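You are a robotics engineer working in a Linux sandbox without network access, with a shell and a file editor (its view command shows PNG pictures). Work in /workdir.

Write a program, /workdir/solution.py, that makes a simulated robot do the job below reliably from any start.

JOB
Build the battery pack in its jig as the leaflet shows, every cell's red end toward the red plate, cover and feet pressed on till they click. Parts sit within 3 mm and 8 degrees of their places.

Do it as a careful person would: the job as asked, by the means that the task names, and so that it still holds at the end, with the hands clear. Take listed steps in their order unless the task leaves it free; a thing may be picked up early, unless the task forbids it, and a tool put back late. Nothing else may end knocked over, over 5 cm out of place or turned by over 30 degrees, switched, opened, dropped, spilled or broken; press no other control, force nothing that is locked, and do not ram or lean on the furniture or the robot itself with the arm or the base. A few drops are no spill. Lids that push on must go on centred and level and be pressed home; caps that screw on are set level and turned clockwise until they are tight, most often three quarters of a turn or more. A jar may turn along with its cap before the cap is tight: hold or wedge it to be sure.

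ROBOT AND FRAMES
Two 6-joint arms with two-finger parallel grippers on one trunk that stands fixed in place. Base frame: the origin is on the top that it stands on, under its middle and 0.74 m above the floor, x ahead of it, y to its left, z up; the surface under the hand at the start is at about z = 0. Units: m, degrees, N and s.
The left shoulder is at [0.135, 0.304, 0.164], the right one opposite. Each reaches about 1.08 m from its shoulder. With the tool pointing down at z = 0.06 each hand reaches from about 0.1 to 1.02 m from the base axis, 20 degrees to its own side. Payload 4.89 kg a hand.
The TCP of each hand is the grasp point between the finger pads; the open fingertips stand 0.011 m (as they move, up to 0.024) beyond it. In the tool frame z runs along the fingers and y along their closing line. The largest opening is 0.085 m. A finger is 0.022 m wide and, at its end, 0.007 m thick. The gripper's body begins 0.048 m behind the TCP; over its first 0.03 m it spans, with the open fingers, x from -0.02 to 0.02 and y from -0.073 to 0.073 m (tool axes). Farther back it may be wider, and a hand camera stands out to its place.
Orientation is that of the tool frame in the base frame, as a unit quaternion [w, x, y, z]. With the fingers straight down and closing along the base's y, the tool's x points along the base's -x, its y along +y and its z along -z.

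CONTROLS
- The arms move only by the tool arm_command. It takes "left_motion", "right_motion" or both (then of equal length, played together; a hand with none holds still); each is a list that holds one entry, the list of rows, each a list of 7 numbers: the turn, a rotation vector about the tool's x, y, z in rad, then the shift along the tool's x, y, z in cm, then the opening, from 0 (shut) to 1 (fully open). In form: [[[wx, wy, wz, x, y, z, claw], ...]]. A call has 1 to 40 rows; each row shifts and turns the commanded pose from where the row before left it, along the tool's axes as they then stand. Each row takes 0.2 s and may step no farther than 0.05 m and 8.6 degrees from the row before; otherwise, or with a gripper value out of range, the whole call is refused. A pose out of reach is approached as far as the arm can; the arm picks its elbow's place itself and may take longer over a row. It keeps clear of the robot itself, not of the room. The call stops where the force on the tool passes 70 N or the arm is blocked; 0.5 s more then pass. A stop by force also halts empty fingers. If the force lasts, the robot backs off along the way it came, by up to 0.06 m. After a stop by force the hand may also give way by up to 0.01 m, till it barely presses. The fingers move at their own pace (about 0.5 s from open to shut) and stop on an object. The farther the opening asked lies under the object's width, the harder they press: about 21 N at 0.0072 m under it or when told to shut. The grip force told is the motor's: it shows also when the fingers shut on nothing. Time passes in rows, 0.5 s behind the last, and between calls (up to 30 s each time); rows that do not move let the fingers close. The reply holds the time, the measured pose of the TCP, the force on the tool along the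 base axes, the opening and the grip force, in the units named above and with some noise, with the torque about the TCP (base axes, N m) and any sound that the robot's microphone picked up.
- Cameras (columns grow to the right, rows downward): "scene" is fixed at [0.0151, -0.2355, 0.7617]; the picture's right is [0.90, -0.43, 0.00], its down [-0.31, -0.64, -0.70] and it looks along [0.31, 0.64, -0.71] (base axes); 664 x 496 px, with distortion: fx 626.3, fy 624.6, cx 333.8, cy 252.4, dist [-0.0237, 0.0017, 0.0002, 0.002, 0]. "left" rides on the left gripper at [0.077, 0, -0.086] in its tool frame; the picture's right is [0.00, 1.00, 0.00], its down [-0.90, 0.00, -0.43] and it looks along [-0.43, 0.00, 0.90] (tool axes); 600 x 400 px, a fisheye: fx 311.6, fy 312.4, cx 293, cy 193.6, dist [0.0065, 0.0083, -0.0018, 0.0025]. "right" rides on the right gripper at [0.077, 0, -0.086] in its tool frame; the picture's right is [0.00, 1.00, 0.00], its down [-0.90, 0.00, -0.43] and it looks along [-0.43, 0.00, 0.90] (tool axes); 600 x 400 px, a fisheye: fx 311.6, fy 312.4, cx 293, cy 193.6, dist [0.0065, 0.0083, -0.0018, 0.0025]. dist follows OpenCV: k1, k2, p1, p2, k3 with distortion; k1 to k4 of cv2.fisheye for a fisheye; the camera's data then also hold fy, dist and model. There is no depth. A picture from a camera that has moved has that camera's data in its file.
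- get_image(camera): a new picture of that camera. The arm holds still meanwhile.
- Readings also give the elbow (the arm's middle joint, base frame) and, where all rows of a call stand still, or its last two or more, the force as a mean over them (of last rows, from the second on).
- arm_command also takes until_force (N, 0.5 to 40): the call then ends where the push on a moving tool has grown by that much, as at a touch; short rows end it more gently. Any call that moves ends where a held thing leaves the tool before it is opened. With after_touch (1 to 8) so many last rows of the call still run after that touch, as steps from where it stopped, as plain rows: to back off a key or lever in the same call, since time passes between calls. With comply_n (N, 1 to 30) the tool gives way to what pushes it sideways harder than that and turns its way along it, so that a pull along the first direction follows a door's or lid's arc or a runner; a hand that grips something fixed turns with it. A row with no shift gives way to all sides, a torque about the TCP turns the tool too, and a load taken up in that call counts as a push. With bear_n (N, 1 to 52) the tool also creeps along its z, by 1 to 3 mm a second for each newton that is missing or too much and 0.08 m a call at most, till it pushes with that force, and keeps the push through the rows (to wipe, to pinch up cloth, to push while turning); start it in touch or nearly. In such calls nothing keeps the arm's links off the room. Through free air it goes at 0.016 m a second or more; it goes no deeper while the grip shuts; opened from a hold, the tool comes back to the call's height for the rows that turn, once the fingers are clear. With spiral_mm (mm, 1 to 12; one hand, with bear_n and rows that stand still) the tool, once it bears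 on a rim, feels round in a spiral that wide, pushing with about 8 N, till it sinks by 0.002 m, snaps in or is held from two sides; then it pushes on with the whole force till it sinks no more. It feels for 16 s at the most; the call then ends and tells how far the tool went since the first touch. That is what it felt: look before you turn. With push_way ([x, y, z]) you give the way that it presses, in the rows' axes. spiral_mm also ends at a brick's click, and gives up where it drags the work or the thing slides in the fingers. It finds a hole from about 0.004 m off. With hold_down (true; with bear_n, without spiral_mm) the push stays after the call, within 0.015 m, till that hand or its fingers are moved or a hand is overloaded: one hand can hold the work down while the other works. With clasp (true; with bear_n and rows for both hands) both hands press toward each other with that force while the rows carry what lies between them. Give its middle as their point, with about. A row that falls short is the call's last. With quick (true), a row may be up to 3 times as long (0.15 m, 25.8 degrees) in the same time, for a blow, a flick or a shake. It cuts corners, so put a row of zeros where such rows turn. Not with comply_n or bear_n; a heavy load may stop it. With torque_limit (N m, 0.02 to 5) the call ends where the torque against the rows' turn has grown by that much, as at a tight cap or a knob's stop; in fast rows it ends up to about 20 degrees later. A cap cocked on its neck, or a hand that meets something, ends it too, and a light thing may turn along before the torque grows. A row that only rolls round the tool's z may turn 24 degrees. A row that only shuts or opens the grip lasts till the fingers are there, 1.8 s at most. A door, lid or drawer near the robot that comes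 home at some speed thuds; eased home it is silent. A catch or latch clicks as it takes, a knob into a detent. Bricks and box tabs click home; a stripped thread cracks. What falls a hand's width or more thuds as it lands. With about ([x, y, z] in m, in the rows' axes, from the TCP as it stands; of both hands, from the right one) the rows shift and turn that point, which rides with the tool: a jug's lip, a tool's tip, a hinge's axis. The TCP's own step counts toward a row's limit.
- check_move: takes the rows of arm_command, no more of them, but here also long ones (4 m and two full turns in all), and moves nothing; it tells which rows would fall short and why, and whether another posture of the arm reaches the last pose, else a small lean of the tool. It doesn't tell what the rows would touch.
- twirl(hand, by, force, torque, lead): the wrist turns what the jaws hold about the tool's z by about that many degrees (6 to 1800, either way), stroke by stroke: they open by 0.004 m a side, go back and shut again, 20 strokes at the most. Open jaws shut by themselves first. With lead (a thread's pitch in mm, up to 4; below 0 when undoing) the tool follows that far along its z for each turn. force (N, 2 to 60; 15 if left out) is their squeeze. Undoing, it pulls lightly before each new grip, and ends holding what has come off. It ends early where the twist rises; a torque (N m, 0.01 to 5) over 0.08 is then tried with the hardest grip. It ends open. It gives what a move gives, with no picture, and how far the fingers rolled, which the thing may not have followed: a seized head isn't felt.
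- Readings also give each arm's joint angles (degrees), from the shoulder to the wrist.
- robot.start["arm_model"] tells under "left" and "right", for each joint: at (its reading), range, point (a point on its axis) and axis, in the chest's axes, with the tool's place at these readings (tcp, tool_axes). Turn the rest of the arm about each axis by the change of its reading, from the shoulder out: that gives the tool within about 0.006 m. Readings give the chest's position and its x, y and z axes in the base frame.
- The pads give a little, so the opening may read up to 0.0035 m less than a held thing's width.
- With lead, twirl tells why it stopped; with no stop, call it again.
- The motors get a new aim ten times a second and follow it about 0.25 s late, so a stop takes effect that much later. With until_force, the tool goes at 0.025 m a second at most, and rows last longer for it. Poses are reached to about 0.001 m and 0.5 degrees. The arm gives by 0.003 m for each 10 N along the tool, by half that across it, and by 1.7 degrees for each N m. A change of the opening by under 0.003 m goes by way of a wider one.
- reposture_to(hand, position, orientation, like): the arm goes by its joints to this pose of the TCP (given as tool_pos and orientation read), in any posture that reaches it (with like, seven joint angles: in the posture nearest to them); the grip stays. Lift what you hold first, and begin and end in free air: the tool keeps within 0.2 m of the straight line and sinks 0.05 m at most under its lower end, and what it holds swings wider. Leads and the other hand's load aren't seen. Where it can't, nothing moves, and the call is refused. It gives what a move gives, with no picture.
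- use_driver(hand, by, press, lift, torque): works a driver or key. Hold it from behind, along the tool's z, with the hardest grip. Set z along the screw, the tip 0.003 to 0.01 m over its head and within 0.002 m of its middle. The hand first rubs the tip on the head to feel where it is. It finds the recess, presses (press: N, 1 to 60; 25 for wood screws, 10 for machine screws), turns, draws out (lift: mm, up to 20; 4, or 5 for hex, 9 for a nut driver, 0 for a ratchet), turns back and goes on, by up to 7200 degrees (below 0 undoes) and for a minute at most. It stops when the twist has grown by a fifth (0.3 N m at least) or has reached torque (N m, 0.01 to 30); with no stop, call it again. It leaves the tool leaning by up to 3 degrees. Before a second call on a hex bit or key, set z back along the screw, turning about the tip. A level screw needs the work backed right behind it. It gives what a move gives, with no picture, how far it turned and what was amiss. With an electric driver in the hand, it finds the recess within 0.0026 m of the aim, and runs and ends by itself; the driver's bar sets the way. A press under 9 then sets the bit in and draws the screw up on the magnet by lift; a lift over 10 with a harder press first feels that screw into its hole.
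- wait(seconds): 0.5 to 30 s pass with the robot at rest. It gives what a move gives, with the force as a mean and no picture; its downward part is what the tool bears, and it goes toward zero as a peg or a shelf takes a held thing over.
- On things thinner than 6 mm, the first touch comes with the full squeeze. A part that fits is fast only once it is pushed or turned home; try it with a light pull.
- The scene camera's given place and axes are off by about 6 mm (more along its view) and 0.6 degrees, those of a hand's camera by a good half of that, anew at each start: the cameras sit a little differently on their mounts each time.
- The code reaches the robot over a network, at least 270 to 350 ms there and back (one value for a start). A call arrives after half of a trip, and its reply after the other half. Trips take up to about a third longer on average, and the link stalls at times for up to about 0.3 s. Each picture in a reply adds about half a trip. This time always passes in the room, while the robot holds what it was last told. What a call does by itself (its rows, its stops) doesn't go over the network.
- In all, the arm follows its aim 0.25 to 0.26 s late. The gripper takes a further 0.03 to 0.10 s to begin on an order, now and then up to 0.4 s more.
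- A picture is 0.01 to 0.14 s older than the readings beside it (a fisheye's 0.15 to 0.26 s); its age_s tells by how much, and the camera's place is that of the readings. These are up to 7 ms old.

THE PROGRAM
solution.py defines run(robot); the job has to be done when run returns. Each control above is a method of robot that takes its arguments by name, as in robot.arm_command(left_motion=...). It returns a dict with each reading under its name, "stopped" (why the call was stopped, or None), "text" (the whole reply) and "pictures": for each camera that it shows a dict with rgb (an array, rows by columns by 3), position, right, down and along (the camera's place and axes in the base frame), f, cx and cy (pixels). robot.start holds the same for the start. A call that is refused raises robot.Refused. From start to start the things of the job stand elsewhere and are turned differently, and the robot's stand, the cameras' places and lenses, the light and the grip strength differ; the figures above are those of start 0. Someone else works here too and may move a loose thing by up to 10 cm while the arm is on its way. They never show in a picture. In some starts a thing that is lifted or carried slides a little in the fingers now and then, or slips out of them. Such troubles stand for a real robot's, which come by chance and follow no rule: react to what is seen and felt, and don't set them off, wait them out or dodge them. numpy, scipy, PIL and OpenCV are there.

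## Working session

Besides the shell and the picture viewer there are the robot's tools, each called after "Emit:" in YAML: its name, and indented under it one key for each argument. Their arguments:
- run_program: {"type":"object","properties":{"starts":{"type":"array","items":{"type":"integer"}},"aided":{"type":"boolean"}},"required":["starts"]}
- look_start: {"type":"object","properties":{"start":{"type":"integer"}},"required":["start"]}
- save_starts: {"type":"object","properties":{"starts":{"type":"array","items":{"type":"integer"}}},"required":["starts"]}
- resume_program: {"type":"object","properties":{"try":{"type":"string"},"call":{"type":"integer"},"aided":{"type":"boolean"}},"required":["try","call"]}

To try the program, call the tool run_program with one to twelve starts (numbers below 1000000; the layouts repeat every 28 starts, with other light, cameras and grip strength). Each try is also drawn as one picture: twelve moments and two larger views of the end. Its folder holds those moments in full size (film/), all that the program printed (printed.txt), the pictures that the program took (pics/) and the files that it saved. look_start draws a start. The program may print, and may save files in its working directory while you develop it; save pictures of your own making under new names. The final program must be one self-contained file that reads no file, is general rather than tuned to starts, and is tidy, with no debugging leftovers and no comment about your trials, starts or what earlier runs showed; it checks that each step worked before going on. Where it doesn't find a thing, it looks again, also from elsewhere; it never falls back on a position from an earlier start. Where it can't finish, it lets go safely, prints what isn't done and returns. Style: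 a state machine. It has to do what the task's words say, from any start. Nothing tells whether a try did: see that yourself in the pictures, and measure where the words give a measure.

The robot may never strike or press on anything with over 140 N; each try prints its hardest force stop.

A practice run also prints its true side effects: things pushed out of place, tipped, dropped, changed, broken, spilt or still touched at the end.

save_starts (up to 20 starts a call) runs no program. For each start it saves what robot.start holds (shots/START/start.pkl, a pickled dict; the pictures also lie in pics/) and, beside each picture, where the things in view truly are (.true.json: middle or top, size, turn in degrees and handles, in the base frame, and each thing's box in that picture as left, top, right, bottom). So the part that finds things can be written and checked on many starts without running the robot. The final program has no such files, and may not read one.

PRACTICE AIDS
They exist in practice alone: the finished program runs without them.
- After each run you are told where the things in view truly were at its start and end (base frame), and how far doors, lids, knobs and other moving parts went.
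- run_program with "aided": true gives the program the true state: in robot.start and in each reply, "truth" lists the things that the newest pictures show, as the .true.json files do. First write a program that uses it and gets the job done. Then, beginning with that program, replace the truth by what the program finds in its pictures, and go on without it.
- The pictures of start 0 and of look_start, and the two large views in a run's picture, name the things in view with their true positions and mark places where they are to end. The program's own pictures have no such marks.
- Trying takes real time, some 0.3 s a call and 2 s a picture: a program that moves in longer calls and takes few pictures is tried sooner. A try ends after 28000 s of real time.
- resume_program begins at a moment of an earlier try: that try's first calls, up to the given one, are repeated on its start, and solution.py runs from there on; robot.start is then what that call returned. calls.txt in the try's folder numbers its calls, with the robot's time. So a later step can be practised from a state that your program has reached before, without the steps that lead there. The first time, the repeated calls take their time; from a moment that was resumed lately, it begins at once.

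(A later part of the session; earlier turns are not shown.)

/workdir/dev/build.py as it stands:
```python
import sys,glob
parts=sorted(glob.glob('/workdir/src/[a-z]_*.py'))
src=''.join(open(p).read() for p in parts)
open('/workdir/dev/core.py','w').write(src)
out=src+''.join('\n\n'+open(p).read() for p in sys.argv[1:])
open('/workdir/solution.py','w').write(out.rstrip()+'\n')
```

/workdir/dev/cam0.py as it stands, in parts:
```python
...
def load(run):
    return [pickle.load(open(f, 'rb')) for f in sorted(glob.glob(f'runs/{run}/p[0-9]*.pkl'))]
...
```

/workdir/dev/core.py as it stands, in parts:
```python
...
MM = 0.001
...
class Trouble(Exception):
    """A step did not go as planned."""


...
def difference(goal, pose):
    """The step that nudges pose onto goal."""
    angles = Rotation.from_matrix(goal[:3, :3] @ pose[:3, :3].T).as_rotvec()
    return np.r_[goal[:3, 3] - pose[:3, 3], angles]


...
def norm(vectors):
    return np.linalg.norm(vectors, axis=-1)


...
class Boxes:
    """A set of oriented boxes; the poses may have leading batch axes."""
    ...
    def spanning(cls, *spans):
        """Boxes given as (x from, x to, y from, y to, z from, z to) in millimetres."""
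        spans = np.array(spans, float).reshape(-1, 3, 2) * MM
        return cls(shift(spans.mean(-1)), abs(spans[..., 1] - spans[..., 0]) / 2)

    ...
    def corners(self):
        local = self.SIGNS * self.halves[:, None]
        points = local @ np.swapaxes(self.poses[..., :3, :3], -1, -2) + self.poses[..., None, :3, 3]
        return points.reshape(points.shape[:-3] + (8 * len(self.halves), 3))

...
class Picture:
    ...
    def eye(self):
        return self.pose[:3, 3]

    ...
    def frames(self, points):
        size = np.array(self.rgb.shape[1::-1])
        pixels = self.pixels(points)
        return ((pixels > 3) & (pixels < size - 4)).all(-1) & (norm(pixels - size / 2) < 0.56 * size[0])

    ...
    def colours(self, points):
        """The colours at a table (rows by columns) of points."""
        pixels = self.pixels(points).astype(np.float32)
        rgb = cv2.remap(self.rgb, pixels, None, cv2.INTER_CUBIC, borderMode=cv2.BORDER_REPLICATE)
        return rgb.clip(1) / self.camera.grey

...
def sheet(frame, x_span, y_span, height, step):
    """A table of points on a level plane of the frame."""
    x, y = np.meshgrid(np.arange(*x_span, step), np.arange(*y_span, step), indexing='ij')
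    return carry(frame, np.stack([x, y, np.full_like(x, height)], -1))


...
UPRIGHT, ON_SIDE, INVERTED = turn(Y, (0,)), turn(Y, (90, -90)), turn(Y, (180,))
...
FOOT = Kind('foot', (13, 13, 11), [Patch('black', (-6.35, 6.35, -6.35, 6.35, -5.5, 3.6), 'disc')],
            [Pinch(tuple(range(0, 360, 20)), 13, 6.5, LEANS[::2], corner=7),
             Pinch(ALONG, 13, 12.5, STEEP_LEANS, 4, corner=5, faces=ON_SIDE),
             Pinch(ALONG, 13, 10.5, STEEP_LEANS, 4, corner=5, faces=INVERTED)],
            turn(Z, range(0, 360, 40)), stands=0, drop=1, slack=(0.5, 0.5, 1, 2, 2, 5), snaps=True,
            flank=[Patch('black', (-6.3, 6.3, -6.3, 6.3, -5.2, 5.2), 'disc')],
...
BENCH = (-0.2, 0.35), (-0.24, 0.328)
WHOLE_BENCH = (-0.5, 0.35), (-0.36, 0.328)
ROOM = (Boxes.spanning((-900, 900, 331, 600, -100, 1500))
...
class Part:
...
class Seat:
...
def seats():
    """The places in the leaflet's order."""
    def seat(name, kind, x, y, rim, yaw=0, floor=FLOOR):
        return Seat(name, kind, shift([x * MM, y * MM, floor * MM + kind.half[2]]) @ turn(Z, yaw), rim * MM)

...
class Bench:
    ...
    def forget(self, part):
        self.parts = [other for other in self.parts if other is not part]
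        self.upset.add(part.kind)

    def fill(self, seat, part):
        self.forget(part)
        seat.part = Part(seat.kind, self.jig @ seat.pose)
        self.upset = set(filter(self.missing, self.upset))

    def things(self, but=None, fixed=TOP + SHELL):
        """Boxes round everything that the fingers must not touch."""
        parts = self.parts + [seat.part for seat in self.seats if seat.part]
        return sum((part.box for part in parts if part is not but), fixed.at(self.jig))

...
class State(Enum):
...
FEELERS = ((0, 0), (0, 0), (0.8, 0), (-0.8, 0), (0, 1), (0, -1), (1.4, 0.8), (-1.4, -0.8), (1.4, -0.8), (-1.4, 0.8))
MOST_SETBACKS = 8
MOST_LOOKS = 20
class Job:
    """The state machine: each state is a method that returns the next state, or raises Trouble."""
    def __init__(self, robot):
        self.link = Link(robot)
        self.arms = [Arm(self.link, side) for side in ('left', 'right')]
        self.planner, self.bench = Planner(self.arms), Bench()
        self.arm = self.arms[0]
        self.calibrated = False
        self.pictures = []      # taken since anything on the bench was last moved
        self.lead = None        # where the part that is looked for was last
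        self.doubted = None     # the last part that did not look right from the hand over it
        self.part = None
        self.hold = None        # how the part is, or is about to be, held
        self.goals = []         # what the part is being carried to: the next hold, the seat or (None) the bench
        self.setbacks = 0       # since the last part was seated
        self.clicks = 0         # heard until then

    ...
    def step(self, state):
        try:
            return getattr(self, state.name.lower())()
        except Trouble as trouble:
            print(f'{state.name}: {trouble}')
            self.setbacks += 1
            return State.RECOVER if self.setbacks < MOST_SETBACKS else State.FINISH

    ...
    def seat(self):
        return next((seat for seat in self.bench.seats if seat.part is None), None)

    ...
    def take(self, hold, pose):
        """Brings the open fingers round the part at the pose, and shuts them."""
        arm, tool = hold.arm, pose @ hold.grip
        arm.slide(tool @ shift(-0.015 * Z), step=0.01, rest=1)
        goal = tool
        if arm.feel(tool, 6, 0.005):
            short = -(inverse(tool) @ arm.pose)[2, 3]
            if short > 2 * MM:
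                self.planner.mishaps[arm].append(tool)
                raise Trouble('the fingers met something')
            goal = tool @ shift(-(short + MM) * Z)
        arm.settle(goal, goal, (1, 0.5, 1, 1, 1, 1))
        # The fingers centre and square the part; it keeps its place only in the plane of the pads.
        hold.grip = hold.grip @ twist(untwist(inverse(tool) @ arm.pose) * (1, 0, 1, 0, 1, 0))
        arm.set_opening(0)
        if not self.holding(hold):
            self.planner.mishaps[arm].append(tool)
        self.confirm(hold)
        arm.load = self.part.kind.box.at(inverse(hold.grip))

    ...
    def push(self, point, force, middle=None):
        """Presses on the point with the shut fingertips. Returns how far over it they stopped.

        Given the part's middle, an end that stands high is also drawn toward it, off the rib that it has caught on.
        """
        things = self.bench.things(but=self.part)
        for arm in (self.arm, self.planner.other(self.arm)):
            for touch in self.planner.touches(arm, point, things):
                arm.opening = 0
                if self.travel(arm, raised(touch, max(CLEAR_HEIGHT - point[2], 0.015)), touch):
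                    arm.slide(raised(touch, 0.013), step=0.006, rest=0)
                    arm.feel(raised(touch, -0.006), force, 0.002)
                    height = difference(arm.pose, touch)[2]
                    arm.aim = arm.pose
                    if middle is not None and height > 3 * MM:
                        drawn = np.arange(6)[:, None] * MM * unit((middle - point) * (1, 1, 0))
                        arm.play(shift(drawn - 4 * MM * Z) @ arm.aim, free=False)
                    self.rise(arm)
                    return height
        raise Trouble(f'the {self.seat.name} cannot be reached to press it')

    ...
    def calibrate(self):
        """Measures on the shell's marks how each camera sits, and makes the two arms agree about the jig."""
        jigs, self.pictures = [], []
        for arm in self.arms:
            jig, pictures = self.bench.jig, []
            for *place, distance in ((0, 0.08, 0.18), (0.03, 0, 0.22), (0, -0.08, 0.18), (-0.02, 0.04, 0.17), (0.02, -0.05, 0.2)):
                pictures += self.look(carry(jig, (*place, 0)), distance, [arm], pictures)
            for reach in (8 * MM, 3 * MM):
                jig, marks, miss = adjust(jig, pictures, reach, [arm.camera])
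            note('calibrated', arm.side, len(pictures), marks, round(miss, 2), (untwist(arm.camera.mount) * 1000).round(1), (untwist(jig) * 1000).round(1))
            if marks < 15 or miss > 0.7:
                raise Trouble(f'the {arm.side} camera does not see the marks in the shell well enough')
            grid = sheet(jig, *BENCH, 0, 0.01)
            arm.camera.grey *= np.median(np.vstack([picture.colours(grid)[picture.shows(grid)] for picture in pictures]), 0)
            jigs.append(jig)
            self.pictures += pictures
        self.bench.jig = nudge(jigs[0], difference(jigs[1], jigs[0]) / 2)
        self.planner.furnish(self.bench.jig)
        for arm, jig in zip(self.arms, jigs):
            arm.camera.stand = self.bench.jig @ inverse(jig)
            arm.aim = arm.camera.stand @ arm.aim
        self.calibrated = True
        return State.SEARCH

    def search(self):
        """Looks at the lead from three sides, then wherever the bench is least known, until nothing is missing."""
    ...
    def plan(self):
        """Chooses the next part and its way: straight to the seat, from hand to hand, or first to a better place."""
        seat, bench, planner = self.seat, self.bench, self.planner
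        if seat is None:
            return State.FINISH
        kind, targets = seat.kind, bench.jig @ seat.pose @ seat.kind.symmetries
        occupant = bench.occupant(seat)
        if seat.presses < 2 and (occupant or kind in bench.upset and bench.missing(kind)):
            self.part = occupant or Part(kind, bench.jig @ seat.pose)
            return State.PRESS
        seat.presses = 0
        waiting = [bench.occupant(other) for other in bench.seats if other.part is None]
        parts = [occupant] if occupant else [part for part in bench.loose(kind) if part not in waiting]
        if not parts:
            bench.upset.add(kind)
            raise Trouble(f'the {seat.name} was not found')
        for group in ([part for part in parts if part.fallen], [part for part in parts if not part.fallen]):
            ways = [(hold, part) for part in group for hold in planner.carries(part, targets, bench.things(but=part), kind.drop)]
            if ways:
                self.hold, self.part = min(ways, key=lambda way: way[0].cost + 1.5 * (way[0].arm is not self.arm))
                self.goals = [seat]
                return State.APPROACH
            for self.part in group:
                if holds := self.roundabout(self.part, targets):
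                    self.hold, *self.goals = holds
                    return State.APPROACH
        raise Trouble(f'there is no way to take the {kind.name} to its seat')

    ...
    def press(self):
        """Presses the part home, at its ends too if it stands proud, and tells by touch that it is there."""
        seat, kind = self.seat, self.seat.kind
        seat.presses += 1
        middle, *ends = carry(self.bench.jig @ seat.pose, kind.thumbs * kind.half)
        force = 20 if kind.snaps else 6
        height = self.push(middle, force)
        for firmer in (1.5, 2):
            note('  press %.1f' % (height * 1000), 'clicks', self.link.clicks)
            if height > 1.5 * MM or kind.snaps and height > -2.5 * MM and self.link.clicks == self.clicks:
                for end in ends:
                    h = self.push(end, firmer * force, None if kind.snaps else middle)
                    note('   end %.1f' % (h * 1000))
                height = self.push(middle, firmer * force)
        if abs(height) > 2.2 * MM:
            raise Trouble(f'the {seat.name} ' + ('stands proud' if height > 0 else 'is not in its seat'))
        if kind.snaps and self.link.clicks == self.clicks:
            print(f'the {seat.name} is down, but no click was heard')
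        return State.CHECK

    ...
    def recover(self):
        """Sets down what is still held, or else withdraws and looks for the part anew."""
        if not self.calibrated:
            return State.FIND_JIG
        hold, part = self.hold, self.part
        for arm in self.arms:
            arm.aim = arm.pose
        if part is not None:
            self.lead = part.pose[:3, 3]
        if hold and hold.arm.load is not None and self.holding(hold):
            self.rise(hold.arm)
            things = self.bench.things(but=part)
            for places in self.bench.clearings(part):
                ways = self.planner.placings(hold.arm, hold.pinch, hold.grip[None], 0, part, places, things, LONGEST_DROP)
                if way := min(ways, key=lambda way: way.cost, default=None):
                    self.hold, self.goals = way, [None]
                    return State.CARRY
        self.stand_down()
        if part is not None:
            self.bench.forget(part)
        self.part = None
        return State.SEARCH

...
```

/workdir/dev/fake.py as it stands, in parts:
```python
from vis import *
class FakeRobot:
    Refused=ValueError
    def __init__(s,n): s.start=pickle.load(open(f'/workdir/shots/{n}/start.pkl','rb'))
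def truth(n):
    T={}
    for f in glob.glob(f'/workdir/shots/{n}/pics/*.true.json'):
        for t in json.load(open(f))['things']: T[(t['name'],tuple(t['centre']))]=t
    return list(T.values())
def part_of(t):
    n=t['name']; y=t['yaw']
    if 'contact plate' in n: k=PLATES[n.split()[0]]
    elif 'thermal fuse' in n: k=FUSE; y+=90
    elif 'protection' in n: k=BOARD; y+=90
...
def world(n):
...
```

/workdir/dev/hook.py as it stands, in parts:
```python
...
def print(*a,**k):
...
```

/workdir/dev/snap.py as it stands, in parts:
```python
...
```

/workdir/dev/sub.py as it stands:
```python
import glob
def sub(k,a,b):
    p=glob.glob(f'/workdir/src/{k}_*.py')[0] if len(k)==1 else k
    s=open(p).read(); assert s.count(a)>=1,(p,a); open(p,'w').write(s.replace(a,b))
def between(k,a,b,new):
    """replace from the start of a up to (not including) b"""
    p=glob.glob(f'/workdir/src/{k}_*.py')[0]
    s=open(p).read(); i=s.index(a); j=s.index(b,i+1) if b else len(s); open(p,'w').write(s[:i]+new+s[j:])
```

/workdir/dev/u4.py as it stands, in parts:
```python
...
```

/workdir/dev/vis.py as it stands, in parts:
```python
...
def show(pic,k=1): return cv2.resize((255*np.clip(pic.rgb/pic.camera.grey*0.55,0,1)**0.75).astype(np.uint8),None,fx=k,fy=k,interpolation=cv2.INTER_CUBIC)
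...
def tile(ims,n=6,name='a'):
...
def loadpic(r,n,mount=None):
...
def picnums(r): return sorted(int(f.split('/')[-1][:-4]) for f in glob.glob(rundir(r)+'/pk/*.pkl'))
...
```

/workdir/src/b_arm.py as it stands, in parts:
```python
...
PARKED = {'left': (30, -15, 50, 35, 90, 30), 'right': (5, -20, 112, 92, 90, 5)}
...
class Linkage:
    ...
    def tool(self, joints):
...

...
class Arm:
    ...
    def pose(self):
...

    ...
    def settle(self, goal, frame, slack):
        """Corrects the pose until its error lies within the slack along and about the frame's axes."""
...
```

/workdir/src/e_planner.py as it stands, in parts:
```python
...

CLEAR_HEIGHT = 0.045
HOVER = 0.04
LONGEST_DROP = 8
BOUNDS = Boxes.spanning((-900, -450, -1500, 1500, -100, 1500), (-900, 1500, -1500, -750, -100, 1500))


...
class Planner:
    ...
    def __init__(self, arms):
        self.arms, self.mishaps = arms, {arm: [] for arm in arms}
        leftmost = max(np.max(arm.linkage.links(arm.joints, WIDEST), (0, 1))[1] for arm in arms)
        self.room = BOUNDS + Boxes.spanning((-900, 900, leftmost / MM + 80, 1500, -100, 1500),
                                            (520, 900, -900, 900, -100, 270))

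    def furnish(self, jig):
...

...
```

```bash
cd /workdir; cat runs/029_start31/out.txt; grep 'fall short' runs/029_start31/log.txt | cut -c1-250; cd dev; python3 - <<'E'
from vis import *
tile([show(loadpic(29,n)) for n in picnums(29)],3)
E
```

```text
(0.05, 0.1) 1 right 3
(0.05, -0.1) 1 right 6
(-0.1, 0.15) 0 left 40
(-0.1, -0.1) 1 right 59
(-0.22, 0.1) 0 left 93
right (0.05, 0.1) True
right (0.0, 0.0) False
right (-0.1, 0.15) False
right (-0.05, 0.25) none
right (-0.22, 0.1) False
left (0.05, 0.1) none
left (0.0, 0.0) False
left (-0.1, 0.15) none
left (-0.05, 0.25) none
left (-0.22, 0.1) none
7 check_move {'right_motion': 9} right hand would fall short: row 2, 3, 4, 5, 6, 7, 8, 9 (row 2: the arm would meet the robot's body; short by 0.015 m and 3.0 degrees; another posture of the arm reaches the last pose)
8 check_move {'right_motion': 11} right hand would fall short: row 3, 4, 5, 6, 7, 8, 9, 10, 11 (row 3: the arm would meet the robot's body; short by 0.011 m and 2.0 degrees; another posture of the arm reaches the last pose)
9 check_move {'right_motion': 15} right hand would fall short: row 6, 7, 8, 9, 10, 11, 12, 13, 14, 15 (row 6: the arm would meet the robot's body; short by 0.028 m and 6.0 degrees; another posture of the arm reaches the last pose)
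10 check_move {'right_motion': 17} right hand would fall short: row 8, 9, 10, 11, 12, 13, 14, 15, 16, 17 (row 8: the arm would meet the robot's body; short by 0.02 m and 4.0 degrees; another posture of the arm reaches the last pose)
11 check_move {'right_motion': 9} right hand would fall short: row 2, 3, 4, 5, 6, 7, 8, 9 (row 2: the arm would meet the robot's body; short by 0.02 m and 3.0 degrees; another posture of the arm reaches the last pose)
12 check_move {'right_motion': 11} right hand would fall short: row 3, 4, 5, 6, 7, 8, 9, 10, 11 (row 3: the arm would meet the robot's body; short by 0.016 m and 3.0 degrees; another posture of the arm reaches the last pose)
13 check_move {'right_motion': 15} right hand would fall short: row 6, 7, 8, 9, 10, 11, 12, 13, 14, 15 (row 6: the arm would meet the robot's body; short by 0.032 m and 5.0 degrees; another posture of the arm reaches the last pose)
14 check_move {'right_motion': 17} right hand would fall short: row 12, 13, 14, 15, 16, 17 (row 12: the arm would meet the robot's body; short by 0.038 m and 5.0 degrees; another posture of the arm reaches the last pose)
15 check_move {'right_motion': 11} right hand would fall short: row 3, 4, 5, 6, 7, 8, 9, 10, 11 (row 3: the arm would meet the robot's body; short by 0.024 m and 6.0 degrees; another posture of the arm reaches the last pose)
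16 check_move {'right_motion': 13} right hand would fall short: row 4, 5, 6, 7, 8, 9, 10, 11, 12, 13 (row 4: the arm would meet the robot's body; short by 0.018 m and 5.0 degrees; another posture of the arm reaches the last pose)
17 check_move {'right_motion': 17} right hand would fall short: row 6, 7, 8, 9, 10, 11, 12, 13, 14, 15, 16, 17 (row 6: the arm would meet the robot's body; short by 0.005 m and 1.0 degrees; another posture of the arm reaches the last p
18 check_move {'right_motion': 19} right hand would fall short: row 8, 9, 10, 11, 12, 13, 14, 15, 16, 17, 18, 19 (row 8: the arm would meet the robot's body; short by 0.004 m and 1.0 degrees; another posture of the arm reaches the last
19 check_move {'right_motion': 11} right hand would fall short: row 2, 3, 4, 5, 6, 7, 8, 9, 10, 11 (row 2: the arm would meet the robot's body; short by 0.008 m and 2.0 degrees; another posture of the arm reaches the last pose)
20 check_move {'right_motion': 13} right hand would fall short: row 4, 5, 6, 7, 8, 9, 10, 11, 12, 13 (row 4: the arm would meet the robot's body; short by 0.027 m and 7.0 degrees; another posture of the arm reaches the last pose)
21 check_move {'right_motion': 17} right hand would fall short: row 6, 7, 8, 9, 10, 11, 12, 13, 14, 15, 16, 17 (row 6: the arm would meet the robot's body; short by 0.016 m and 4.0 degrees; another posture of the arm reaches the last p
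22 check_move {'right_motion': 19} right hand would fall short: row 8, 9, 10, 11, 12, 13, 14, 15, 16, 17, 18, 19 (row 8: the arm would meet the robot's body; short by 0.021 m and 5.0 degrees; another posture of the arm reaches the last
25 check_move {'left_motion': 17} left hand would fall short: row 14, 15, 16, 17 (row 14: the arm would meet the robot's body; short by 0.036 m and 4.0 degrees; no clear posture reaches the last pose from here; it does with the tool t
26 check_move {'left_motion': 20} left hand would fall short: row 16, 17, 18, 19, 20 (row 16: the arm would meet the robot's body; short by 0.035 m and 4.0 degrees; no clear posture reaches the last pose from here; it does with the to
27 check_move {'left_motion': 19} left hand would fall short: row 16, 17, 18, 19 (row 16: the arm would meet the robot's body; short by 0.032 m and 4.0 degrees; no clear posture reaches the last pose from here; it does with the tool t
28 check_move {'left_motion': 17} left hand would fall short: row 14, 15, 16, 17 (row 14: the arm would meet the robot's body; short by 0.016 m and 3.0 degrees; no clear posture reaches the last pose from here; it does with the tool t
29 check_move {'left_motion': 18} left hand would fall short: row 14, 15, 16, 17, 18 (row 14: the arm would meet the robot's body; short by 0.033 m and 5.0 degrees; no clear posture reaches the last pose from here; it does with the to
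30 check_move {'left_motion': 20} left hand would fall short: row 15, 16, 17, 18, 19, 20 (row 15: the arm would meet the robot's body; short by 0.025 m and 3.0 degrees; no clear posture reaches the last pose from here; it does with th
31 check_move {'left_motion': 19} left hand would fall short: row 15, 16, 17, 18, 19 (row 15: the arm would meet the robot's body; short by 0.01 m and 1.0 degrees; no clear posture reaches the last pose from here; it does with the too
32 check_move {'left_motion': 18} left hand would fall short: row 14, 15, 16, 17, 18 (row 14: the arm would meet the robot's body; short by 0.017 m and 3.0 degrees; no clear posture reaches the last pose from here; it does with the to
33 check_move {'left_motion': 17} left hand would fall short: row 14, 15, 16, 17 (row 14: the arm would meet the robot's body; short by 0.009 m and 1.0 degrees; no clear posture reaches the last pose from here; it does with the tool t
34 check_move {'left_motion': 19} left hand would fall short: row 16, 17, 18, 19 (row 16: the arm would meet the robot's body; short by 0.038 m and 4.0 degrees; no clear posture reaches the last pose from here; it does with the tool t
35 check_move {'left_motion': 19} left hand would fall short: row 16, 17, 18, 19 (row 16: the arm would meet the robot's body; short by 0.019 m and 2.0 degrees; no clear posture reaches the last pose from here; it does with the tool t
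36 check_move {'left_motion': 18} left hand would fall short: row 15, 16, 17, 18 (row 15: the arm would meet the robot's body; short by 0.011 m and 1.0 degrees; no clear posture reaches the last pose from here; it does with the tool t
37 check_move {'left_motion': 18} left hand would fall short: row 13, 14, 15, 16, 17, 18 (row 13: the arm would meet the robot's body; short by 0.023 m and 4.0 degrees; no clear posture reaches the last pose from here; it does with th
38 check_move {'left_motion': 20} left hand would fall short: row 14, 15, 16, 17, 18, 19, 20 (row 14: the arm would meet the robot's body; short by 0.013 m and 2.0 degrees; no clear posture reaches the last pose from here; it does wit
39 check_move {'left_motion': 20} left hand would fall short: row 15, 16, 17, 18, 19, 20 (row 15: the arm would meet the robot's body; short by 0.005 m and 1.0 degrees; no clear posture reaches the last pose from here; it does with th
40 check_move {'left_motion': 19} left hand would fall short: row 14, 15, 16, 17, 18, 19 (row 14: the arm would meet the robot's body; short by 0.035 m and 5.0 degrees; no clear posture reaches the last pose from here; it does with th
41 check_move {'left_motion': 19} left hand would fall short: row 19 (row 19: the arm would meet the robot's body; short by 0.01 m and 0.0 degrees; no clear posture reaches the last pose from here; it does with the tool turned by [-13
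42 check_move {'left_motion': 22} left hand would fall short: row 22 (row 22: the arm would meet the robot's body; short by 0.023 m and 0.0 degrees; no clear posture reaches the last pose from here; it does with the tool turned by [-1
43 check_move {'left_motion': 19} left hand would fall short: row 19 (row 19: the arm would meet the robot's body; short by 0.011 m and 0.0 degrees; no clear posture reaches the last pose from here; it does with the tool turned by [-1
44 check_move {'left_motion': 21} left hand would fall short: row 21 (row 21: the arm would meet the robot's body; short by 0.008 m and 0.0 degrees; no clear posture reaches the last pose from here; it does with the tool turned by [-1
45 check_move {'left_motion': 22} left hand would fall short: row 14, 15, 16, 21, 22 (row 14: the arm would meet the robot's body; short by 0.027 m and 5.0 degrees; no clear posture reaches the last pose from here; it does with the to
46 check_move {'left_motion': 23} left hand would fall short: row 13, 14, 15, 16, 17, 18, 19, 20, 21, 22, 23 (row 13: the arm would meet the robot's body; short by 0.036 m and 7.0 degrees; no clear posture reaches the last pose from h
47 check_move {'left_motion': 23} left hand would fall short: row 16, 17, 18, 19, 20, 21, 22, 23 (row 16: the arm would meet the robot's body; short by 0.018 m and 5.0 degrees; no clear posture reaches the last pose from here; it does
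48 check_move {'left_motion': 25} left hand would fall short: row 19, 22, 23, 24, 25 (row 19: the arm would meet the robot's body; short by 0.006 m and 1.0 degrees; no clear posture reaches the last pose from here; it does with the to
49 check_move {'left_motion': 19} left hand would fall short: row 19 (row 19: the arm would meet the robot's body; short by 0.006 m and 0.0 degrees; no clear posture reaches the last pose from here; it does with the tool turned by [-1
50 check_move {'left_motion': 21} left hand would fall short: row 21 (row 21: the arm would meet the robot's body; short by 0.011 m and 0.0 degrees; no clear posture reaches the last pose from here; it does with the tool turned by [-1
51 check_move {'left_motion': 19} left hand would fall short: row 19 (row 19: the arm would meet the robot's body; short by 0.006 m and 0.0 degrees; no clear posture reaches the last pose from here; it does with the tool turned by [-1
52 check_move {'left_motion': 18} left hand would fall short: row 18 (row 18: the arm would meet the robot's body; short by 0.006 m and 0.0 degrees; no clear posture reaches the last pose from here; it does with the tool turned by [-1
53 check_move {'left_motion': 22} left hand would fall short: row 18, 19, 20, 21, 22 (row 18: the arm would meet the robot's body; short by 0.007 m and 1.0 degrees; no clear posture reaches the last pose from here)
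54 check_move {'left_motion': 21} left hand would fall short: row 18, 19, 20, 21 (row 18: the arm would meet the robot's body; short by 0.031 m and 5.0 degrees; no clear posture reaches the last pose from here)
55 check_move {'left_motion': 22} left hand would fall short: row 19, 20, 21, 22 (row 19: the arm would meet the robot's body; short by 0.024 m and 4.0 degrees; no clear posture reaches the last pose from here)
56 check_move {'left_motion': 23} left hand would fall short: row 20, 21, 22, 23 (row 20: the arm would meet the other arm; short by 0.021 m and 5.0 degrees; no clear posture reaches the last pose from here)
60 check_move {'right_motion': 10} right hand would fall short: row 1, 2, 3, 4, 5, 6, 7, 8, 9, 10 (row 1: the arm would meet the robot's body; short by 0.006 m and 1.0 degrees; no clear posture reaches the last pose from here; it does 
61 check_move {'right_motion': 12} right hand would fall short: row 3, 4, 5, 6, 7, 8, 9, 10, 11, 12 (row 3: the arm would meet the robot's body; short by 0.019 m and 2.0 degrees; no clear posture reaches the last pose from here; it doe
62 check_move {'right_motion': 16} right hand would fall short: row 5, 6, 7, 8, 9, 10, 11, 12, 13, 14, 15, 16 (row 5: the arm would meet the robot's body; short by 0.012 m and 1.0 degrees; no clear posture reaches the last pose from he
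63 check_move {'right_motion': 18} right hand would fall short: row 7, 8, 9, 10, 11, 12, 13, 14, 15, 16, 17, 18 (row 7: the arm would meet the robot's body; short by 0.025 m and 2.0 degrees; no clear posture reaches the last pose from 
64 check_move {'right_motion': 9} right hand would fall short: row 1, 2, 3, 4, 5, 6, 7, 8, 9 (row 1: the arm would meet the robot's body; short by 0.007 m and 1.0 degrees; no clear posture reaches the last pose from here; it does with
65 check_move {'right_motion': 11} right hand would fall short: row 3, 4, 5, 6, 7, 8, 9, 10, 11 (row 3: the arm would meet the robot's body; short by 0.024 m and 2.0 degrees; no clear posture reaches the last pose from here; it does wi
66 check_move {'right_motion': 15} right hand would fall short: row 5, 6, 7, 8, 9, 10, 11, 12, 13, 14, 15 (row 5: the arm would meet the robot's body; short by 0.016 m and 1.0 degrees; no clear posture reaches the last pose from here; 
67 check_move {'right_motion': 17} right hand would fall short: row 7, 8, 9, 10, 11, 12, 13, 14, 15, 16, 17 (row 7: the arm would meet the robot's body; short by 0.027 m and 2.0 degrees; no clear posture reaches the last pose from here
68 check_move {'right_motion': 10} right hand would fall short: row 1, 2, 3, 4, 5, 6, 7, 8, 9, 10 (row 1: the arm would meet the robot's body; short by 0.007 m and 1.0 degrees; no clear posture reaches the last pose from here; it does 
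69 check_move {'right_motion': 12} right hand would fall short: row 3, 4, 5, 6, 7, 8, 9, 10, 11, 12 (row 3: the arm would meet the robot's body; short by 0.021 m and 3.0 degrees; no clear posture reaches the last pose from here; it doe
70 check_move {'right_motion': 16} right hand would fall short: row 5, 6, 7, 8, 9, 10, 11, 12, 13, 14, 15, 16 (row 5: the arm would meet the robot's body; short by 0.014 m and 2.0 degrees; no clear posture reaches the last pose from he
71 check_move {'right_motion': 18} right hand would fall short: row 7, 8, 9, 10, 11, 12, 13, 14, 15, 16, 17, 18 (row 7: the arm would meet the robot's body; short by 0.026 m and 3.0 degrees; no clear posture reaches the last pose from 
72 check_move {'right_motion': 10} right hand would fall short: row 1, 2, 3, 4, 5, 6, 7, 8, 9, 10 (row 1: the arm would meet the robot's body; short by 0.009 m and 2.0 degrees; no clear posture reaches the last pose from here; it does 
73 check_move {'right_motion': 12} right hand would fall short: row 3, 4, 5, 6, 7, 8, 9, 10, 11, 12 (row 3: the arm would meet the robot's body; short by 0.024 m and 4.0 degrees; no clear posture reaches the last pose from here; it doe
74 check_move {'right_motion': 16} right hand would fall short: row 5, 6, 7, 8, 9, 10, 11, 12, 13, 14, 15, 16 (row 5: the arm would meet the robot's body; short by 0.014 m and 3.0 degrees; no clear posture reaches the last pose from he
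75 check_move {'right_motion': 18} right hand would fall short: row 7, 8, 9, 10, 11, 12, 13, 14, 15, 16, 17, 18 (row 7: the arm would meet the robot's body; short by 0.027 m and 5.0 degrees; no clear posture reaches the last pose from 
78 check_move {'left_motion': 19} left hand would fall short: row 14, 15, 16, 17, 18, 19 (row 14: the arm would meet the robot's body; short by 0.011 m and 1.0 degrees; no clear posture reaches the last pose from here; it does with th
79 check_move {'left_motion': 22} left hand would fall short: row 16, 17, 18, 19, 20, 21, 22 (row 16: the arm would meet the robot's body; short by 0.012 m and 1.0 degrees; no clear posture reaches the last pose from here; it does wit
80 check_move {'left_motion': 21} left hand would fall short: row 15, 16, 17, 18, 19, 20, 21 (row 15: the arm would meet the robot's body; short by 0.003 m and 0.0 degrees; no clear posture reaches the last pose from here; it does wit
81 check_move {'left_motion': 19} left hand would fall short: row 14, 15, 16, 17, 18, 19 (row 14: the arm would meet the robot's body; short by 0.028 m and 2.0 degrees; no clear posture reaches the last pose from here; it does with th
82 check_move {'left_motion': 21} left hand would fall short: row 14, 15, 16, 17, 18, 19, 20, 21 (row 14: the arm would meet the robot's body; short by 0.013 m and 2.0 degrees; no clear posture reaches the last pose from here; it does
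83 check_move {'left_motion': 23} left hand would fall short: row 17, 18, 19, 20, 21, 22, 23 (row 17: the arm would meet the robot's body; short by 0.037 m and 4.0 degrees; no clear posture reaches the last pose from here; it does wit
84 check_move {'left_motion': 23} left hand would fall short: row 16, 17, 18, 19, 20, 21, 22, 23 (row 16: the arm would meet the robot's body; short by 0.009 m and 1.0 degrees; no clear posture reaches the last pose from here; it does
85 check_move {'left_motion': 21} left hand would fall short: row 14, 15, 16, 17, 18, 19, 20, 21 (row 14: the arm would meet the robot's body; short by 0.032 m and 4.0 degrees; no clear posture reaches the last pose from here; it does
86 check_move {'left_motion': 20} left hand would fall short: row 15, 16, 17, 18, 19, 20 (row 15: the arm would meet the robot's body; short by 0.03 m and 3.0 degrees; no clear posture reaches the last pose from here; it does with the
87 check_move {'left_motion': 22} left hand would fall short: row 16, 17, 18, 19, 20, 21, 22 (row 16: the arm would meet the robot's body; short by 0.021 m and 2.0 degrees; no clear posture reaches the last pose from here; it does wit
88 check_move {'left_motion': 21} left hand would fall short: row 15, 16, 17, 18, 19, 20, 21 (row 15: the arm would meet the robot's body; short by 0.006 m and 1.0 degrees; no clear posture reaches the last pose from here; it does wit
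89 check_move {'left_motion': 21} left hand would fall short: row 15, 16, 17, 18, 19, 20, 21 (row 15: the arm would meet the robot's body; short by 0.016 m and 1.0 degrees; no clear posture reaches the last pose from here; it does wit
90 check_move {'left_motion': 21} left hand would fall short: row 15, 16, 17, 18, 19, 20, 21 (row 15: the arm would meet the robot's body; short by 0.011 m and 1.0 degrees; no clear posture reaches the last pose from here; it does wit
91 check_move {'left_motion': 23} left hand would fall short: row 17, 18, 19, 20, 21, 22, 23 (row 17: the arm would meet the robot's body; short by 0.038 m and 4.0 degrees; no clear posture reaches the last pose from here; it does wit
92 check_move {'left_motion': 22} left hand would fall short: row 16, 17, 18, 19, 20, 21, 22 (row 16: the arm would meet the robot's body; short by 0.023 m and 2.0 degrees; no clear posture reaches the last pose from here; it does wit
93 check_move {'left_motion': 20} left hand would fall short: row 14, 15, 16, 17, 18, 19, 20 (row 14: the arm would meet the robot's body; short by 0.021 m and 2.0 degrees; no clear posture reaches the last pose from here; it does wit
96 check_move {'right_motion': 4} right hand would fall short: row 2, 3, 4 (row 2: the arm would meet the robot's body; short by 0.023 m and 0.0 degrees; no clear posture reaches the last pose from here)
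97 check_move {'right_motion': 6} right hand would fall short: row 3, 4, 5, 6 (row 3: the arm would meet the robot's body; short by 0.005 m and 0.0 degrees; no clear posture reaches the last pose from here)
98 check_move {'right_motion': 10} right hand would fall short: row 10 (row 10: the arm would meet the robot's body; short by 0.202 m and 0.0 degrees; no clear posture reaches the last pose from here)
99 check_move {'right_motion': 12} right hand would fall short: row 12 (row 12: the arm would meet the robot's body; short by 0.197 m and 0.0 degrees; no clear posture reaches the last pose from here)
100 check_move {'right_motion': 6} right hand would fall short: row 3, 4, 5, 6 (row 3: the arm would meet the robot's body; short by 0.018 m and 3.0 degrees; no clear posture reaches the last pose from here; it does with the tool turne
101 check_move {'right_motion': 8} right hand would fall short: row 4, 5, 6, 7, 8 (row 4: the arm would meet the robot's body; short by 0.006 m and 1.0 degrees; no clear posture reaches the last pose from here; it does with the tool tu
102 check_move {'right_motion': 12} right hand would fall short: row 7, 8, 9, 10, 11, 12 (row 7: the arm would meet the robot's body; short by 0.024 m and 4.0 degrees; no clear posture reaches the last pose from here; it does with the t
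103 check_move {'right_motion': 14} right hand would fall short: row 9, 10, 11, 12, 13, 14 (row 9: the arm would meet the robot's body; short by 0.034 m and 6.0 degrees; no clear posture reaches the last pose from here; it does with the
104 check_move {'right_motion': 29} right hand would fall short: row 8, 9, 10, 11, 12, 13, 14, 15, 16, 17, 18, 19, 20, 21, 22, 23, 24, 25, 26, 27, 28, 29 (row 8: the arm would meet the robot's body; short by 0.004 m and 3.0 degrees; no 
105 check_move {'right_motion': 31} right hand would fall short: row 10, 11, 12, 13, 14, 15, 16, 17, 18, 19, 20, 21, 22, 23, 24, 25, 26, 27, 28, 29, 30, 31 (row 10: the arm would meet the robot's body; short by 0.004 m and 3.0 degrees; 
106 check_move {'right_motion': 35} right hand would fall short: row 14, 15, 16, 17, 18, 19, 20, 21, 22, 23, 24, 25, 26, 27, 28, 29, 30, 31, 32, 33, 34, 35 (row 14: the arm would meet the robot's body; short by 0.008 m and 6.0 degrees; 
107 check_move {'right_motion': 37} right hand would fall short: row 17, 18, 19, 20, 21, 22, 23, 24, 25, 26, 27, 28, 29, 30, 31, 32, 33, 34, 35, 36, 37 (row 17: the arm would meet the robot's body; short by 0.006 m and 5.0 degrees; no c
110 check_move {'left_motion': 21} left hand would fall short: row 18, 19, 20, 21 (row 18: the arm would meet the robot's body; short by 0.012 m and 5.0 degrees; no clear posture reaches the last pose from here)
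111 check_move {'left_motion': 21} left hand would fall short: row 19, 20, 21 (row 19: the arm would meet the robot's body; short by 0.017 m and 2.0 degrees; no clear posture reaches the last pose from here)
112 check_move {'left_motion': 20} left hand would fall short: row 18, 19, 20 (row 18: the arm would meet the robot's body; short by 0.017 m and 2.0 degrees; no clear posture reaches the last pose from here)
113 check_move {'left_motion': 22} left hand would fall short: row 20, 21, 22 (row 20: the arm would meet the robot's body; short by 0.02 m and 2.0 degrees; no clear posture reaches the last pose from here)
```

View /workdir/view/a.png

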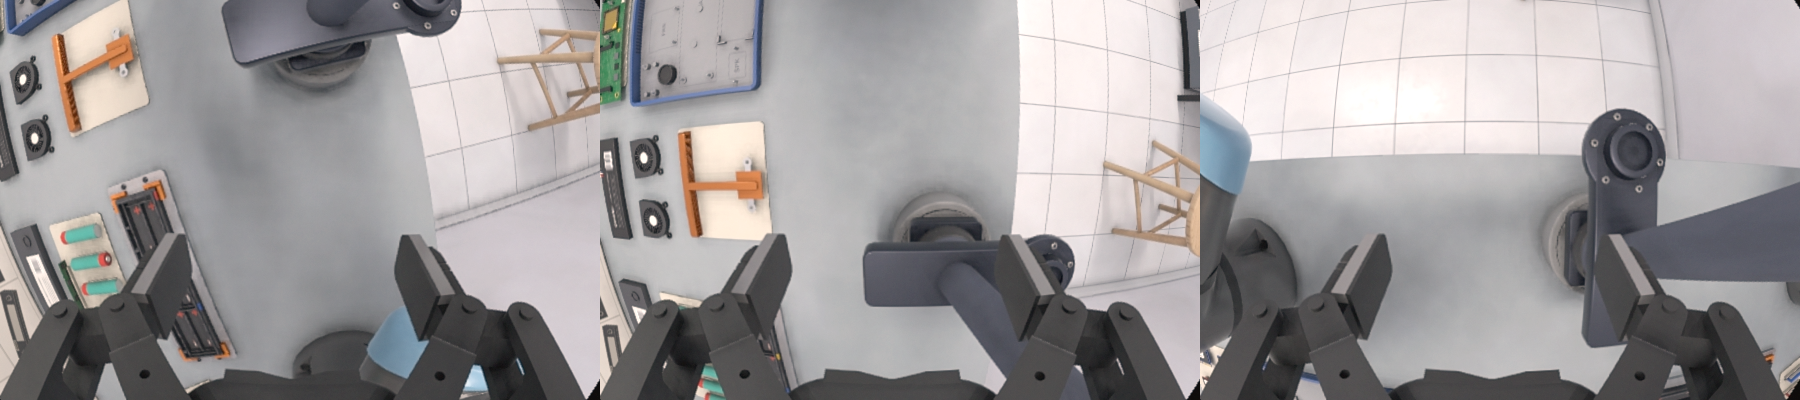

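```bash
cd /workdir/dev; python3 - <<'E'
from vis import *
ims=[]
pts=sheet(np.eye(4),(-0.25,0.3),(-0.3,0.5),0,0.002)
for n in picnums(29):
    p=loadpic(29,n); print(n,p.eye)
    im=(255*np.clip(p.colours(pts)*0.55,0,1)**0.75*p.frames(pts)[...,None]).astype(np.uint8)
    for x in np.arange(-0.2,0.3,0.1): im[int((x+0.25)/0.002)]=(255,0,0) if abs(x)<0.01 else (255,255,0)
    for y in np.arange(-0.2,0.5,0.1): im[:,int((y+0.3)/0.002)]=(255,0,0) if abs(y)<0.01 else (255,255,0)
    ims.append(im)
tile(ims,3)
E
python3 -c "
import json; d=json.load(open('/workdir/runs/029_start31/pics/'+sorted(__import__('os').listdir('/workdir/runs/029_start31/pics'))[0])) if 0 else None
import pickle
for n in (0,3,20): print(pickle.load(open(f'/workdir/shots/{n}/start.pkl','rb'))['pictures']['scene']['position'])"
```

```text
3 [0.04253306 0.07719744 0.33048523]
6 [ 0.04815664 -0.12456583  0.32969709]
59 [-0.05037536 -0.10009703  0.32506305]
[ 0.0151 -0.2355  0.7617]
[ 0.0233 -0.2154  0.768 ]
[-0.1228  0.0633  0.8465]
```

View /workdir/view/a.png

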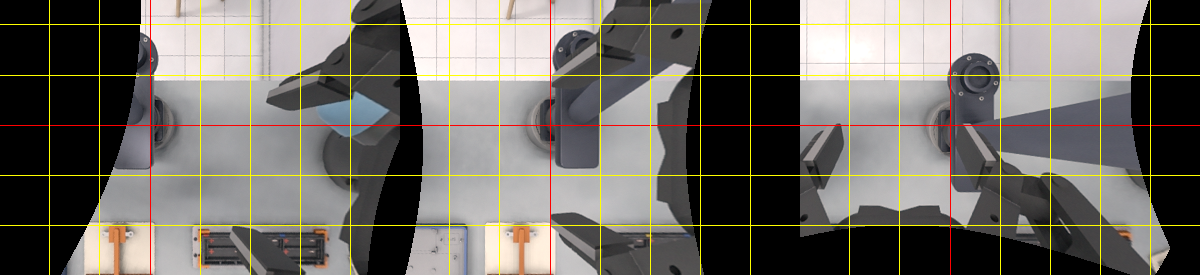

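```bash
cd /workdir/dev; python3 - <<'E'
from sub import *
sub('e',"BOUNDS = Boxes.spanning((-900, -450, -1500, 1500, -100, 1500), (-900, 1500, -1500, -750, -100, 1500))\n",
"""# Where the arms must not go: too far back, too far to the right, and into the robot's pedestal and mast.
BOUNDS = Boxes.spanning((-900, -450, -1500, 1500, -100, 1500), (-900, 1500, -1500, -750, -100, 1500),
                        (-150, 65, -60, 60, -100, 130), (-150, 25, -25, 25, 0, 900))
""")
sub('d',"WHOLE_BENCH = (-0.5, 0.35), (-0.36, 0.328)","WHOLE_BENCH = (-0.34, 0.35), (-0.36, 0.328)")
E
python3 build.py snap.py hook.py; cd ..; python3 - <<'E'
import glob,re
for d in sorted(glob.glob('runs/0*')):
    try: L=open(d+'/log.txt').read().split('\n')
    except: continue
    st=''; ev=[]; car=0
    for l in L:
        if l.startswith('=='):
            st=' '.join(l.split()[2:-2]); car+=st.startswith('GRASP')
        elif 'left the tool' in l:
            m=re.search(r"motion': (\d+).*pos \[(.*?)\].*row (\d+)",l); ev.append(f"{st} r{m[3]}/{m[1]}" if m else st)
    if car>3: print(d[5:],car,ev)
E
```

```text
009_start1 5 []
013_start2 10 []
015_start12 4 []
015_start3 4 ['INSERT r1/2']
015_start4 12 []
015_start5 9 ['GRASP front r2/3']
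015_start6 12 []
015_start7 12 []
016_start0 12 []
016_start10 12 []
016_start11 12 []
016_start13 13 ['CARRY back r2/15']
016_start17 14 ['GRASP front r3/3', 'CARRY r2/9']
016_start2 12 []
016_start8 12 []
016_start9 12 []
019_start0 12 []
019_start13 12 []
019_start9 12 []
022_start0 5 []
022_start1 16 []
024_start16 24 ['CARRY foot 1 r7/10']
024_start19 17 ['GRASP black plate r7/7', 'GRASP back cell 3 r7/7']
026_start12 17 ['GRASP back cell 2 r7/7']
026_start15 16 []
026_start22 16 []
028_start28 15 []
028_start31 17 ['GRASP front cell 3 r7/7']
028_start33 18 ['GRASP cover r8/8', 'CARRY foot 1 r9/9']
028_start36 15 []
028_start38 15 []
028_start45 15 []
028_start48 13 ['CARRY front cell 1 r16/16']
```

```bash
cd /workdir; grep -l 'fell short' runs/02[2-9]*/out.txt; for r in $(grep -l 'fell short' runs/02[2-9]*/out.txt); do grep -B3 -A3 'fell short' $r | cut -c1-200; done; grep -A8 'foot' runs/028_start31/out.txt | tail -32 | cut -c1-200
```

```text
runs/028_start31/out.txt
  press -0.5 clicks 2
  press -0.7 clicks 2
!! the foot 2 is down, but no click was heard
!! FINISH: the right arm was stopped: the arm fell short
!! The battery pack is built.
foot 1 right pinch 0 cost 1.8 drop 0.0 ['Seat']
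  hover [-0.3  0.7  0.9] 1.0 0.99 [('pack foo', [0, -1, 1], 0, -100.0)]
  w 0.0133 in hand [-1.4  0.2 -0.6 -0.1 -9.7  0. ] 0.4 0.77 0.69 jig 0 [0. 0.] [('pack foo', [0, 0, 2], 6, -57.0)]
  feel 0.0 [-0.2 -0.3 -0.7] clicks 1
  press -0.0 clicks 2
  press -0.0 clicks 2
foot 2 right pinch 0 cost 4.9 drop 0.0 ['Seat']
  hover [-0.6 -0.4 -2. ] 1.0 0.98 [('pack foo', [0, 0, 1], 0, -89.0)]
!! GRASP: the foot is not between the fingers
searched 3 []
foot 2 right pinch 0 cost 2.4 drop 0.0 ['Seat']
  hover [0.4 0.2 2.5] 1.0 0.99 [('pack foo', [0, -1, 1], 180, 13.0)]
  w 0.0134 in hand [  0.1   0.2  -0.9  -0.2 -39.7   0.1] 0.48 0.8 0.77 jig 0 [0. 0.] [('pack foo', [0, 0, 1], 176, 47.0)]
  feel 0.0 [ 0.5 -0.3 -0.3] clicks 2
  press -0.5 clicks 2
  press -0.7 clicks 2
!! the foot 2 is down, but no click was heard
!! FINISH: the right arm was stopped: the arm fell short
!! The battery pack is built.
```

```bash
cd /workdir; tail -7 runs/028_start31/log.txt | cut -c1-300; grep -A12 'GRASP foot 2' runs/028_start31/log.txt | head -14 | cut -c1-260;  cd dev; python3 - <<'E'
from fake import *
job=Job(FakeRobot(3))
for a in job.arms: print(a.linkage.tool(np.array(PARKED[a.side],float))[:3].round(4))
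E
```

```text
555 arm_command {'right_motion': 10, 'until_force': 40} t 898.5 pos [0.2314, 0.1227, 0.0643] F [-4.1, -6.9, 27.9] w 0.0 26.5 None []
556 arm_command {'right_motion': 2} t 899.8 pos [0.2313, 0.1227, 0.0645] F [-3.0, -4.5, 18.4] w 0.0 27.0 None []
== 556 CHECK foot 2 cpu 43
== 556 PLAN None cpu 43
== 556 FINISH None cpu 43
557 check_move {'right_motion': 18} every row is in reach
558 arm_command {'right_motion': 20} t 905.0 pos [0.394, -0.2587, 0.291] F [-0.1, -0.3, 0.7] w 0.0 29.5 None []
== 507 GRASP foot 2 cpu 39
508 arm_command {'right_motion': 4} t 821.7 pos [0.4806, 0.4876, 0.0394] F [-0.7, -0.6, 0.7] w 0.0238 0.1 None []
509 arm_command {'right_motion': 3, 'until_force': 6} t 823.1 pos [0.4827, 0.4953, 0.0271] F [0.2, 0.0, 0.7] w 0.0238 0.1 None []
510 arm_command {'right_motion': 2} t 824.4 pos [0.4827, 0.4953, 0.0271] F [-0.1, 0.3, 0.2] w 0.0238 0.1 None []
511 arm_command {'right_motion': 2} t 825.6 pos [0.4828, 0.4953, 0.0282] F [-0.4, 0.1, 0.2] w 0.0238 0.1 None []
512 arm_command {'right_motion': 2} t 826.8 pos [0.482, 0.4958, 0.0292] F [0.2, 0.4, -0.5] w 0.0238 0.0 None []
513 arm_command {'right_motion': 2} t 828.1 pos [0.4834, 0.4961, 0.0303] F [-0.2, 0.5, 0.2] w 0.0238 0.0 None []
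514 arm_command {'right_motion': 3} t 829.8 pos [0.4834, 0.496, 0.0302] F [0.9, -0.1, 0.7] w 0.0128 36.4 None []
515 arm_command {'right_motion': 8} t 832.3 pos [0.4828, 0.4963, 0.0733] F [1.0, 0.0, 0.1] w 0.0 29.4 None []
== 515 RECOVER foot 2 cpu 39
516 arm_command {'right_motion': 3} t 834.2 pos [0.4828, 0.4963, 0.0733] F [-0.3, -0.6, 0.7] w 0.0178 0.1 None []
== 516 SEARCH foot 2 cpu 39
517 check_move {'right_motion': 22} every row is in reach
--
[[-1.     -0.      0.      0.1792]
 [ 0.      1.     -0.      0.1966]
 [ 0.     -0.     -1.      0.6539]]
[[-1.     -0.      0.      0.3935]
 [ 0.      1.      0.     -0.2562]
 [-0.      0.     -1.      0.308 ]]
```

```bash
cd /workdir/dev; python3 - <<'E'
from sub import *
sub('g',"""                    height = difference(arm.pose, touch)[2]
                    arm.aim = arm.pose
""","""                    height = difference(arm.pose, touch)[2]
""")
sub('g',"""        for arm in self.arms:
            arm.aim = arm.pose
        if part is not None:
            self.lead""","""        if part is not None:
            self.lead""")
# adaptive clear height
sub('e',"CLEAR_HEIGHT = 0.045\n","")
sub('e',"""        self.arms, self.mishaps = arms, {arm: [] for arm in arms}
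""","""        self.arms, self.mishaps = arms, {arm: [] for arm in arms}
        self.clear_height = 0.045
""")
sub('e',"CLEAR_HEIGHT","self.clear_height")
sub('g',"CLEAR_HEIGHT","self.planner.clear_height")
sub('g',"""        occupant = bench.occupant(seat)
        if seat.presses""","""        planner.clear_height = max(bench.things().corners()[:, 2].max() + 0.012, 0.045)
        occupant = bench.occupant(seat)
        if seat.presses""")
between('g',"        if abs(height) > 2.2 * MM:\n","        return State.CHECK","""        if height < -2.2 * MM and self.part not in self.bench.parts:
            seat.presses, self.part = 2, None
            return State.PLAN
        if abs(height) > 2.2 * MM:
            raise Trouble(f'the {seat.name} ' + ('stands proud' if height > 0 else 'is not in its seat'))
        if kind is FOOT and self.link.clicks == self.clicks:
            self.bench.forget(self.part)
            self.doubted = Part(FOOT, self.bench.jig @ seat.pose @ INVERTED[0], fallen=True)
            self.bench.parts.append(self.doubted)
            self.part = None
            self.setback(f'the {seat.name} does not click and may be upside down')
            return State.PLAN
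        if kind.snaps and self.link.clicks == self.clicks:
            print(f'the {seat.name} is down, but no click was heard')
""")
sub('g',"""            self.part = None
            self.setback(f'the {seat.name} does not click and may be upside down')
            return State.PLAN
""","""            self.part = None
            raise Trouble(f'the {seat.name} does not click and may be upside down', then=State.PLAN)
""")
sub('a','''    """A step did not go as planned."""
''','''    """A step did not go as planned; then is the state to go on with, if not the usual one."""

    def __init__(self, message, then=None):
        super().__init__(message)
        self.then = then
''')
sub('g',"return State.RECOVER if self.setbacks < MOST_SETBACKS else State.FINISH","return (trouble.then or State.RECOVER) if self.setbacks < MOST_SETBACKS else State.FINISH")
sub('g',"MOST_SETBACKS = 8","MOST_SETBACKS = 12")
sub('g',"""        arm.settle(goal, goal, (1, 0.5, 1, 1, 1, 1))
""","""        arm.settle(goal, goal, (1, 0.5, 1, 1, 1, 1))
        if norm(difference(arm.pose, goal)[:3]) > 4 * MM:
            self.planner.mishaps[arm].append(tool)
            raise Trouble(f'the {arm.side} hand does not get to the {self.part.kind.name}')
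""")
E
python3 build.py snap.py hook.py; cat > m2.py <<'E'
from fake import *
for n in (0,20):
    job=Job(FakeRobot(n)); J,parts=world(n); job.planner.furnish(J); b=job.bench; b.jig=J; b.parts=[p for p in parts if p.kind is FOOT]
    b.bare=np.ones(sheet(J,*BENCH,0,b.CELL_SIZE).shape[:2])
    for s in b.seats[:-2]: s.part=Part(s.kind,J@s.pose)
    for s in b.seats[-2:]:
        b.parts.pop(); b.parts.append(Part(FOOT,J@s.pose@INVERTED[0],True)); b.parts=b.parts[::-1]
        for i in range(3):
            t0=time.time()
            try: job.plan()
            except Trouble as t: print(n,s.name,t); break
            h=job.hold; pk=job.part.pose@h.grip; pl=h.target@h.grip; job.arm=h.arm
            print(n,s.name,f"{h.arm.side[0]}{FOOT.pinches.index(h.pinch)}:{np.degrees(np.arccos(-pk[2,2].clip(-1,1))):.0f}/{np.degrees(np.arccos(-pl[2,2].clip(-1,1))):.0f}d{h.drop*1000:.1f}c{h.cost:.0f}",job.goals==[s],h.target[:3,3].round(3),h.target[2,2].round(2),'%.0fs'%(time.time()-t0))
            if job.goals==[s]: break
            job.part.pose=h.target
        b.fill(s,job.part)
E
python3 m2.py; python3 u4.py 14 0 20 6
```

```text
0 foot 1 there is no way to take the foot to its seat
0 foot 2 there is no way to take the foot to its seat
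20 foot 1 there is no way to take the foot to its seat
20 foot 2 there is no way to take the foot to its seat
14 r1:25/25d6c9 r1:30/30d5c11 r1:15/15d5c7 r1:35/35d7c17 r:0/0d6c3 r:5/5d5c3 r:0/0d8c3 r:0/0d8c2 r:0/0d8c2 r:0/0d8c3 r:0/0d8c2 r:0/0d8c2 r:0/0d0c3 r:10/10d0c0 r:20/20d0c7 8s
0 r1:15/15d5c7 r1:25/25d4c8 r:5/5d0c2 r1:30/30d7c12 r:0/0d6c3 r:0/0d5c1 r:0/0d8c3 r:0/0d8c2 r:0/0d8c2 r:0/0d8c3 r:0/0d8c2 r:5/5d8c3 r:5/5d0c5 r:10/10d0c2 r:30/30d0c10 8s
20 l:10/10d5c3 l:5/5d5c7 l:15/15d1c2 l1:35/35d7c20 l:20/20d8c10 l:25/25d8c5 l:15/15d9c4 l:15/15d9c4 l:15/15d9c4 l:20/20d9c4 l:20/20d9c5 l:15/15d9c5 r:20/20d0c16 l:10/10d0c1 l:10/10d0c1 4s
6 r:5/5d5c10 l:5/5d5c10 r:5/5d0c0 l1:10/10d4c13 l:0/0d6c3 r:5/5d5c2 r:0/0d8c3 r:0/0d8c2 r:0/0d8c2 r:0/0d8c3 r:0/0d8c2 r:0/0d8c2 r:0/0d0c5 r:10/10d0c1 r:10/10d0c1 7s
```

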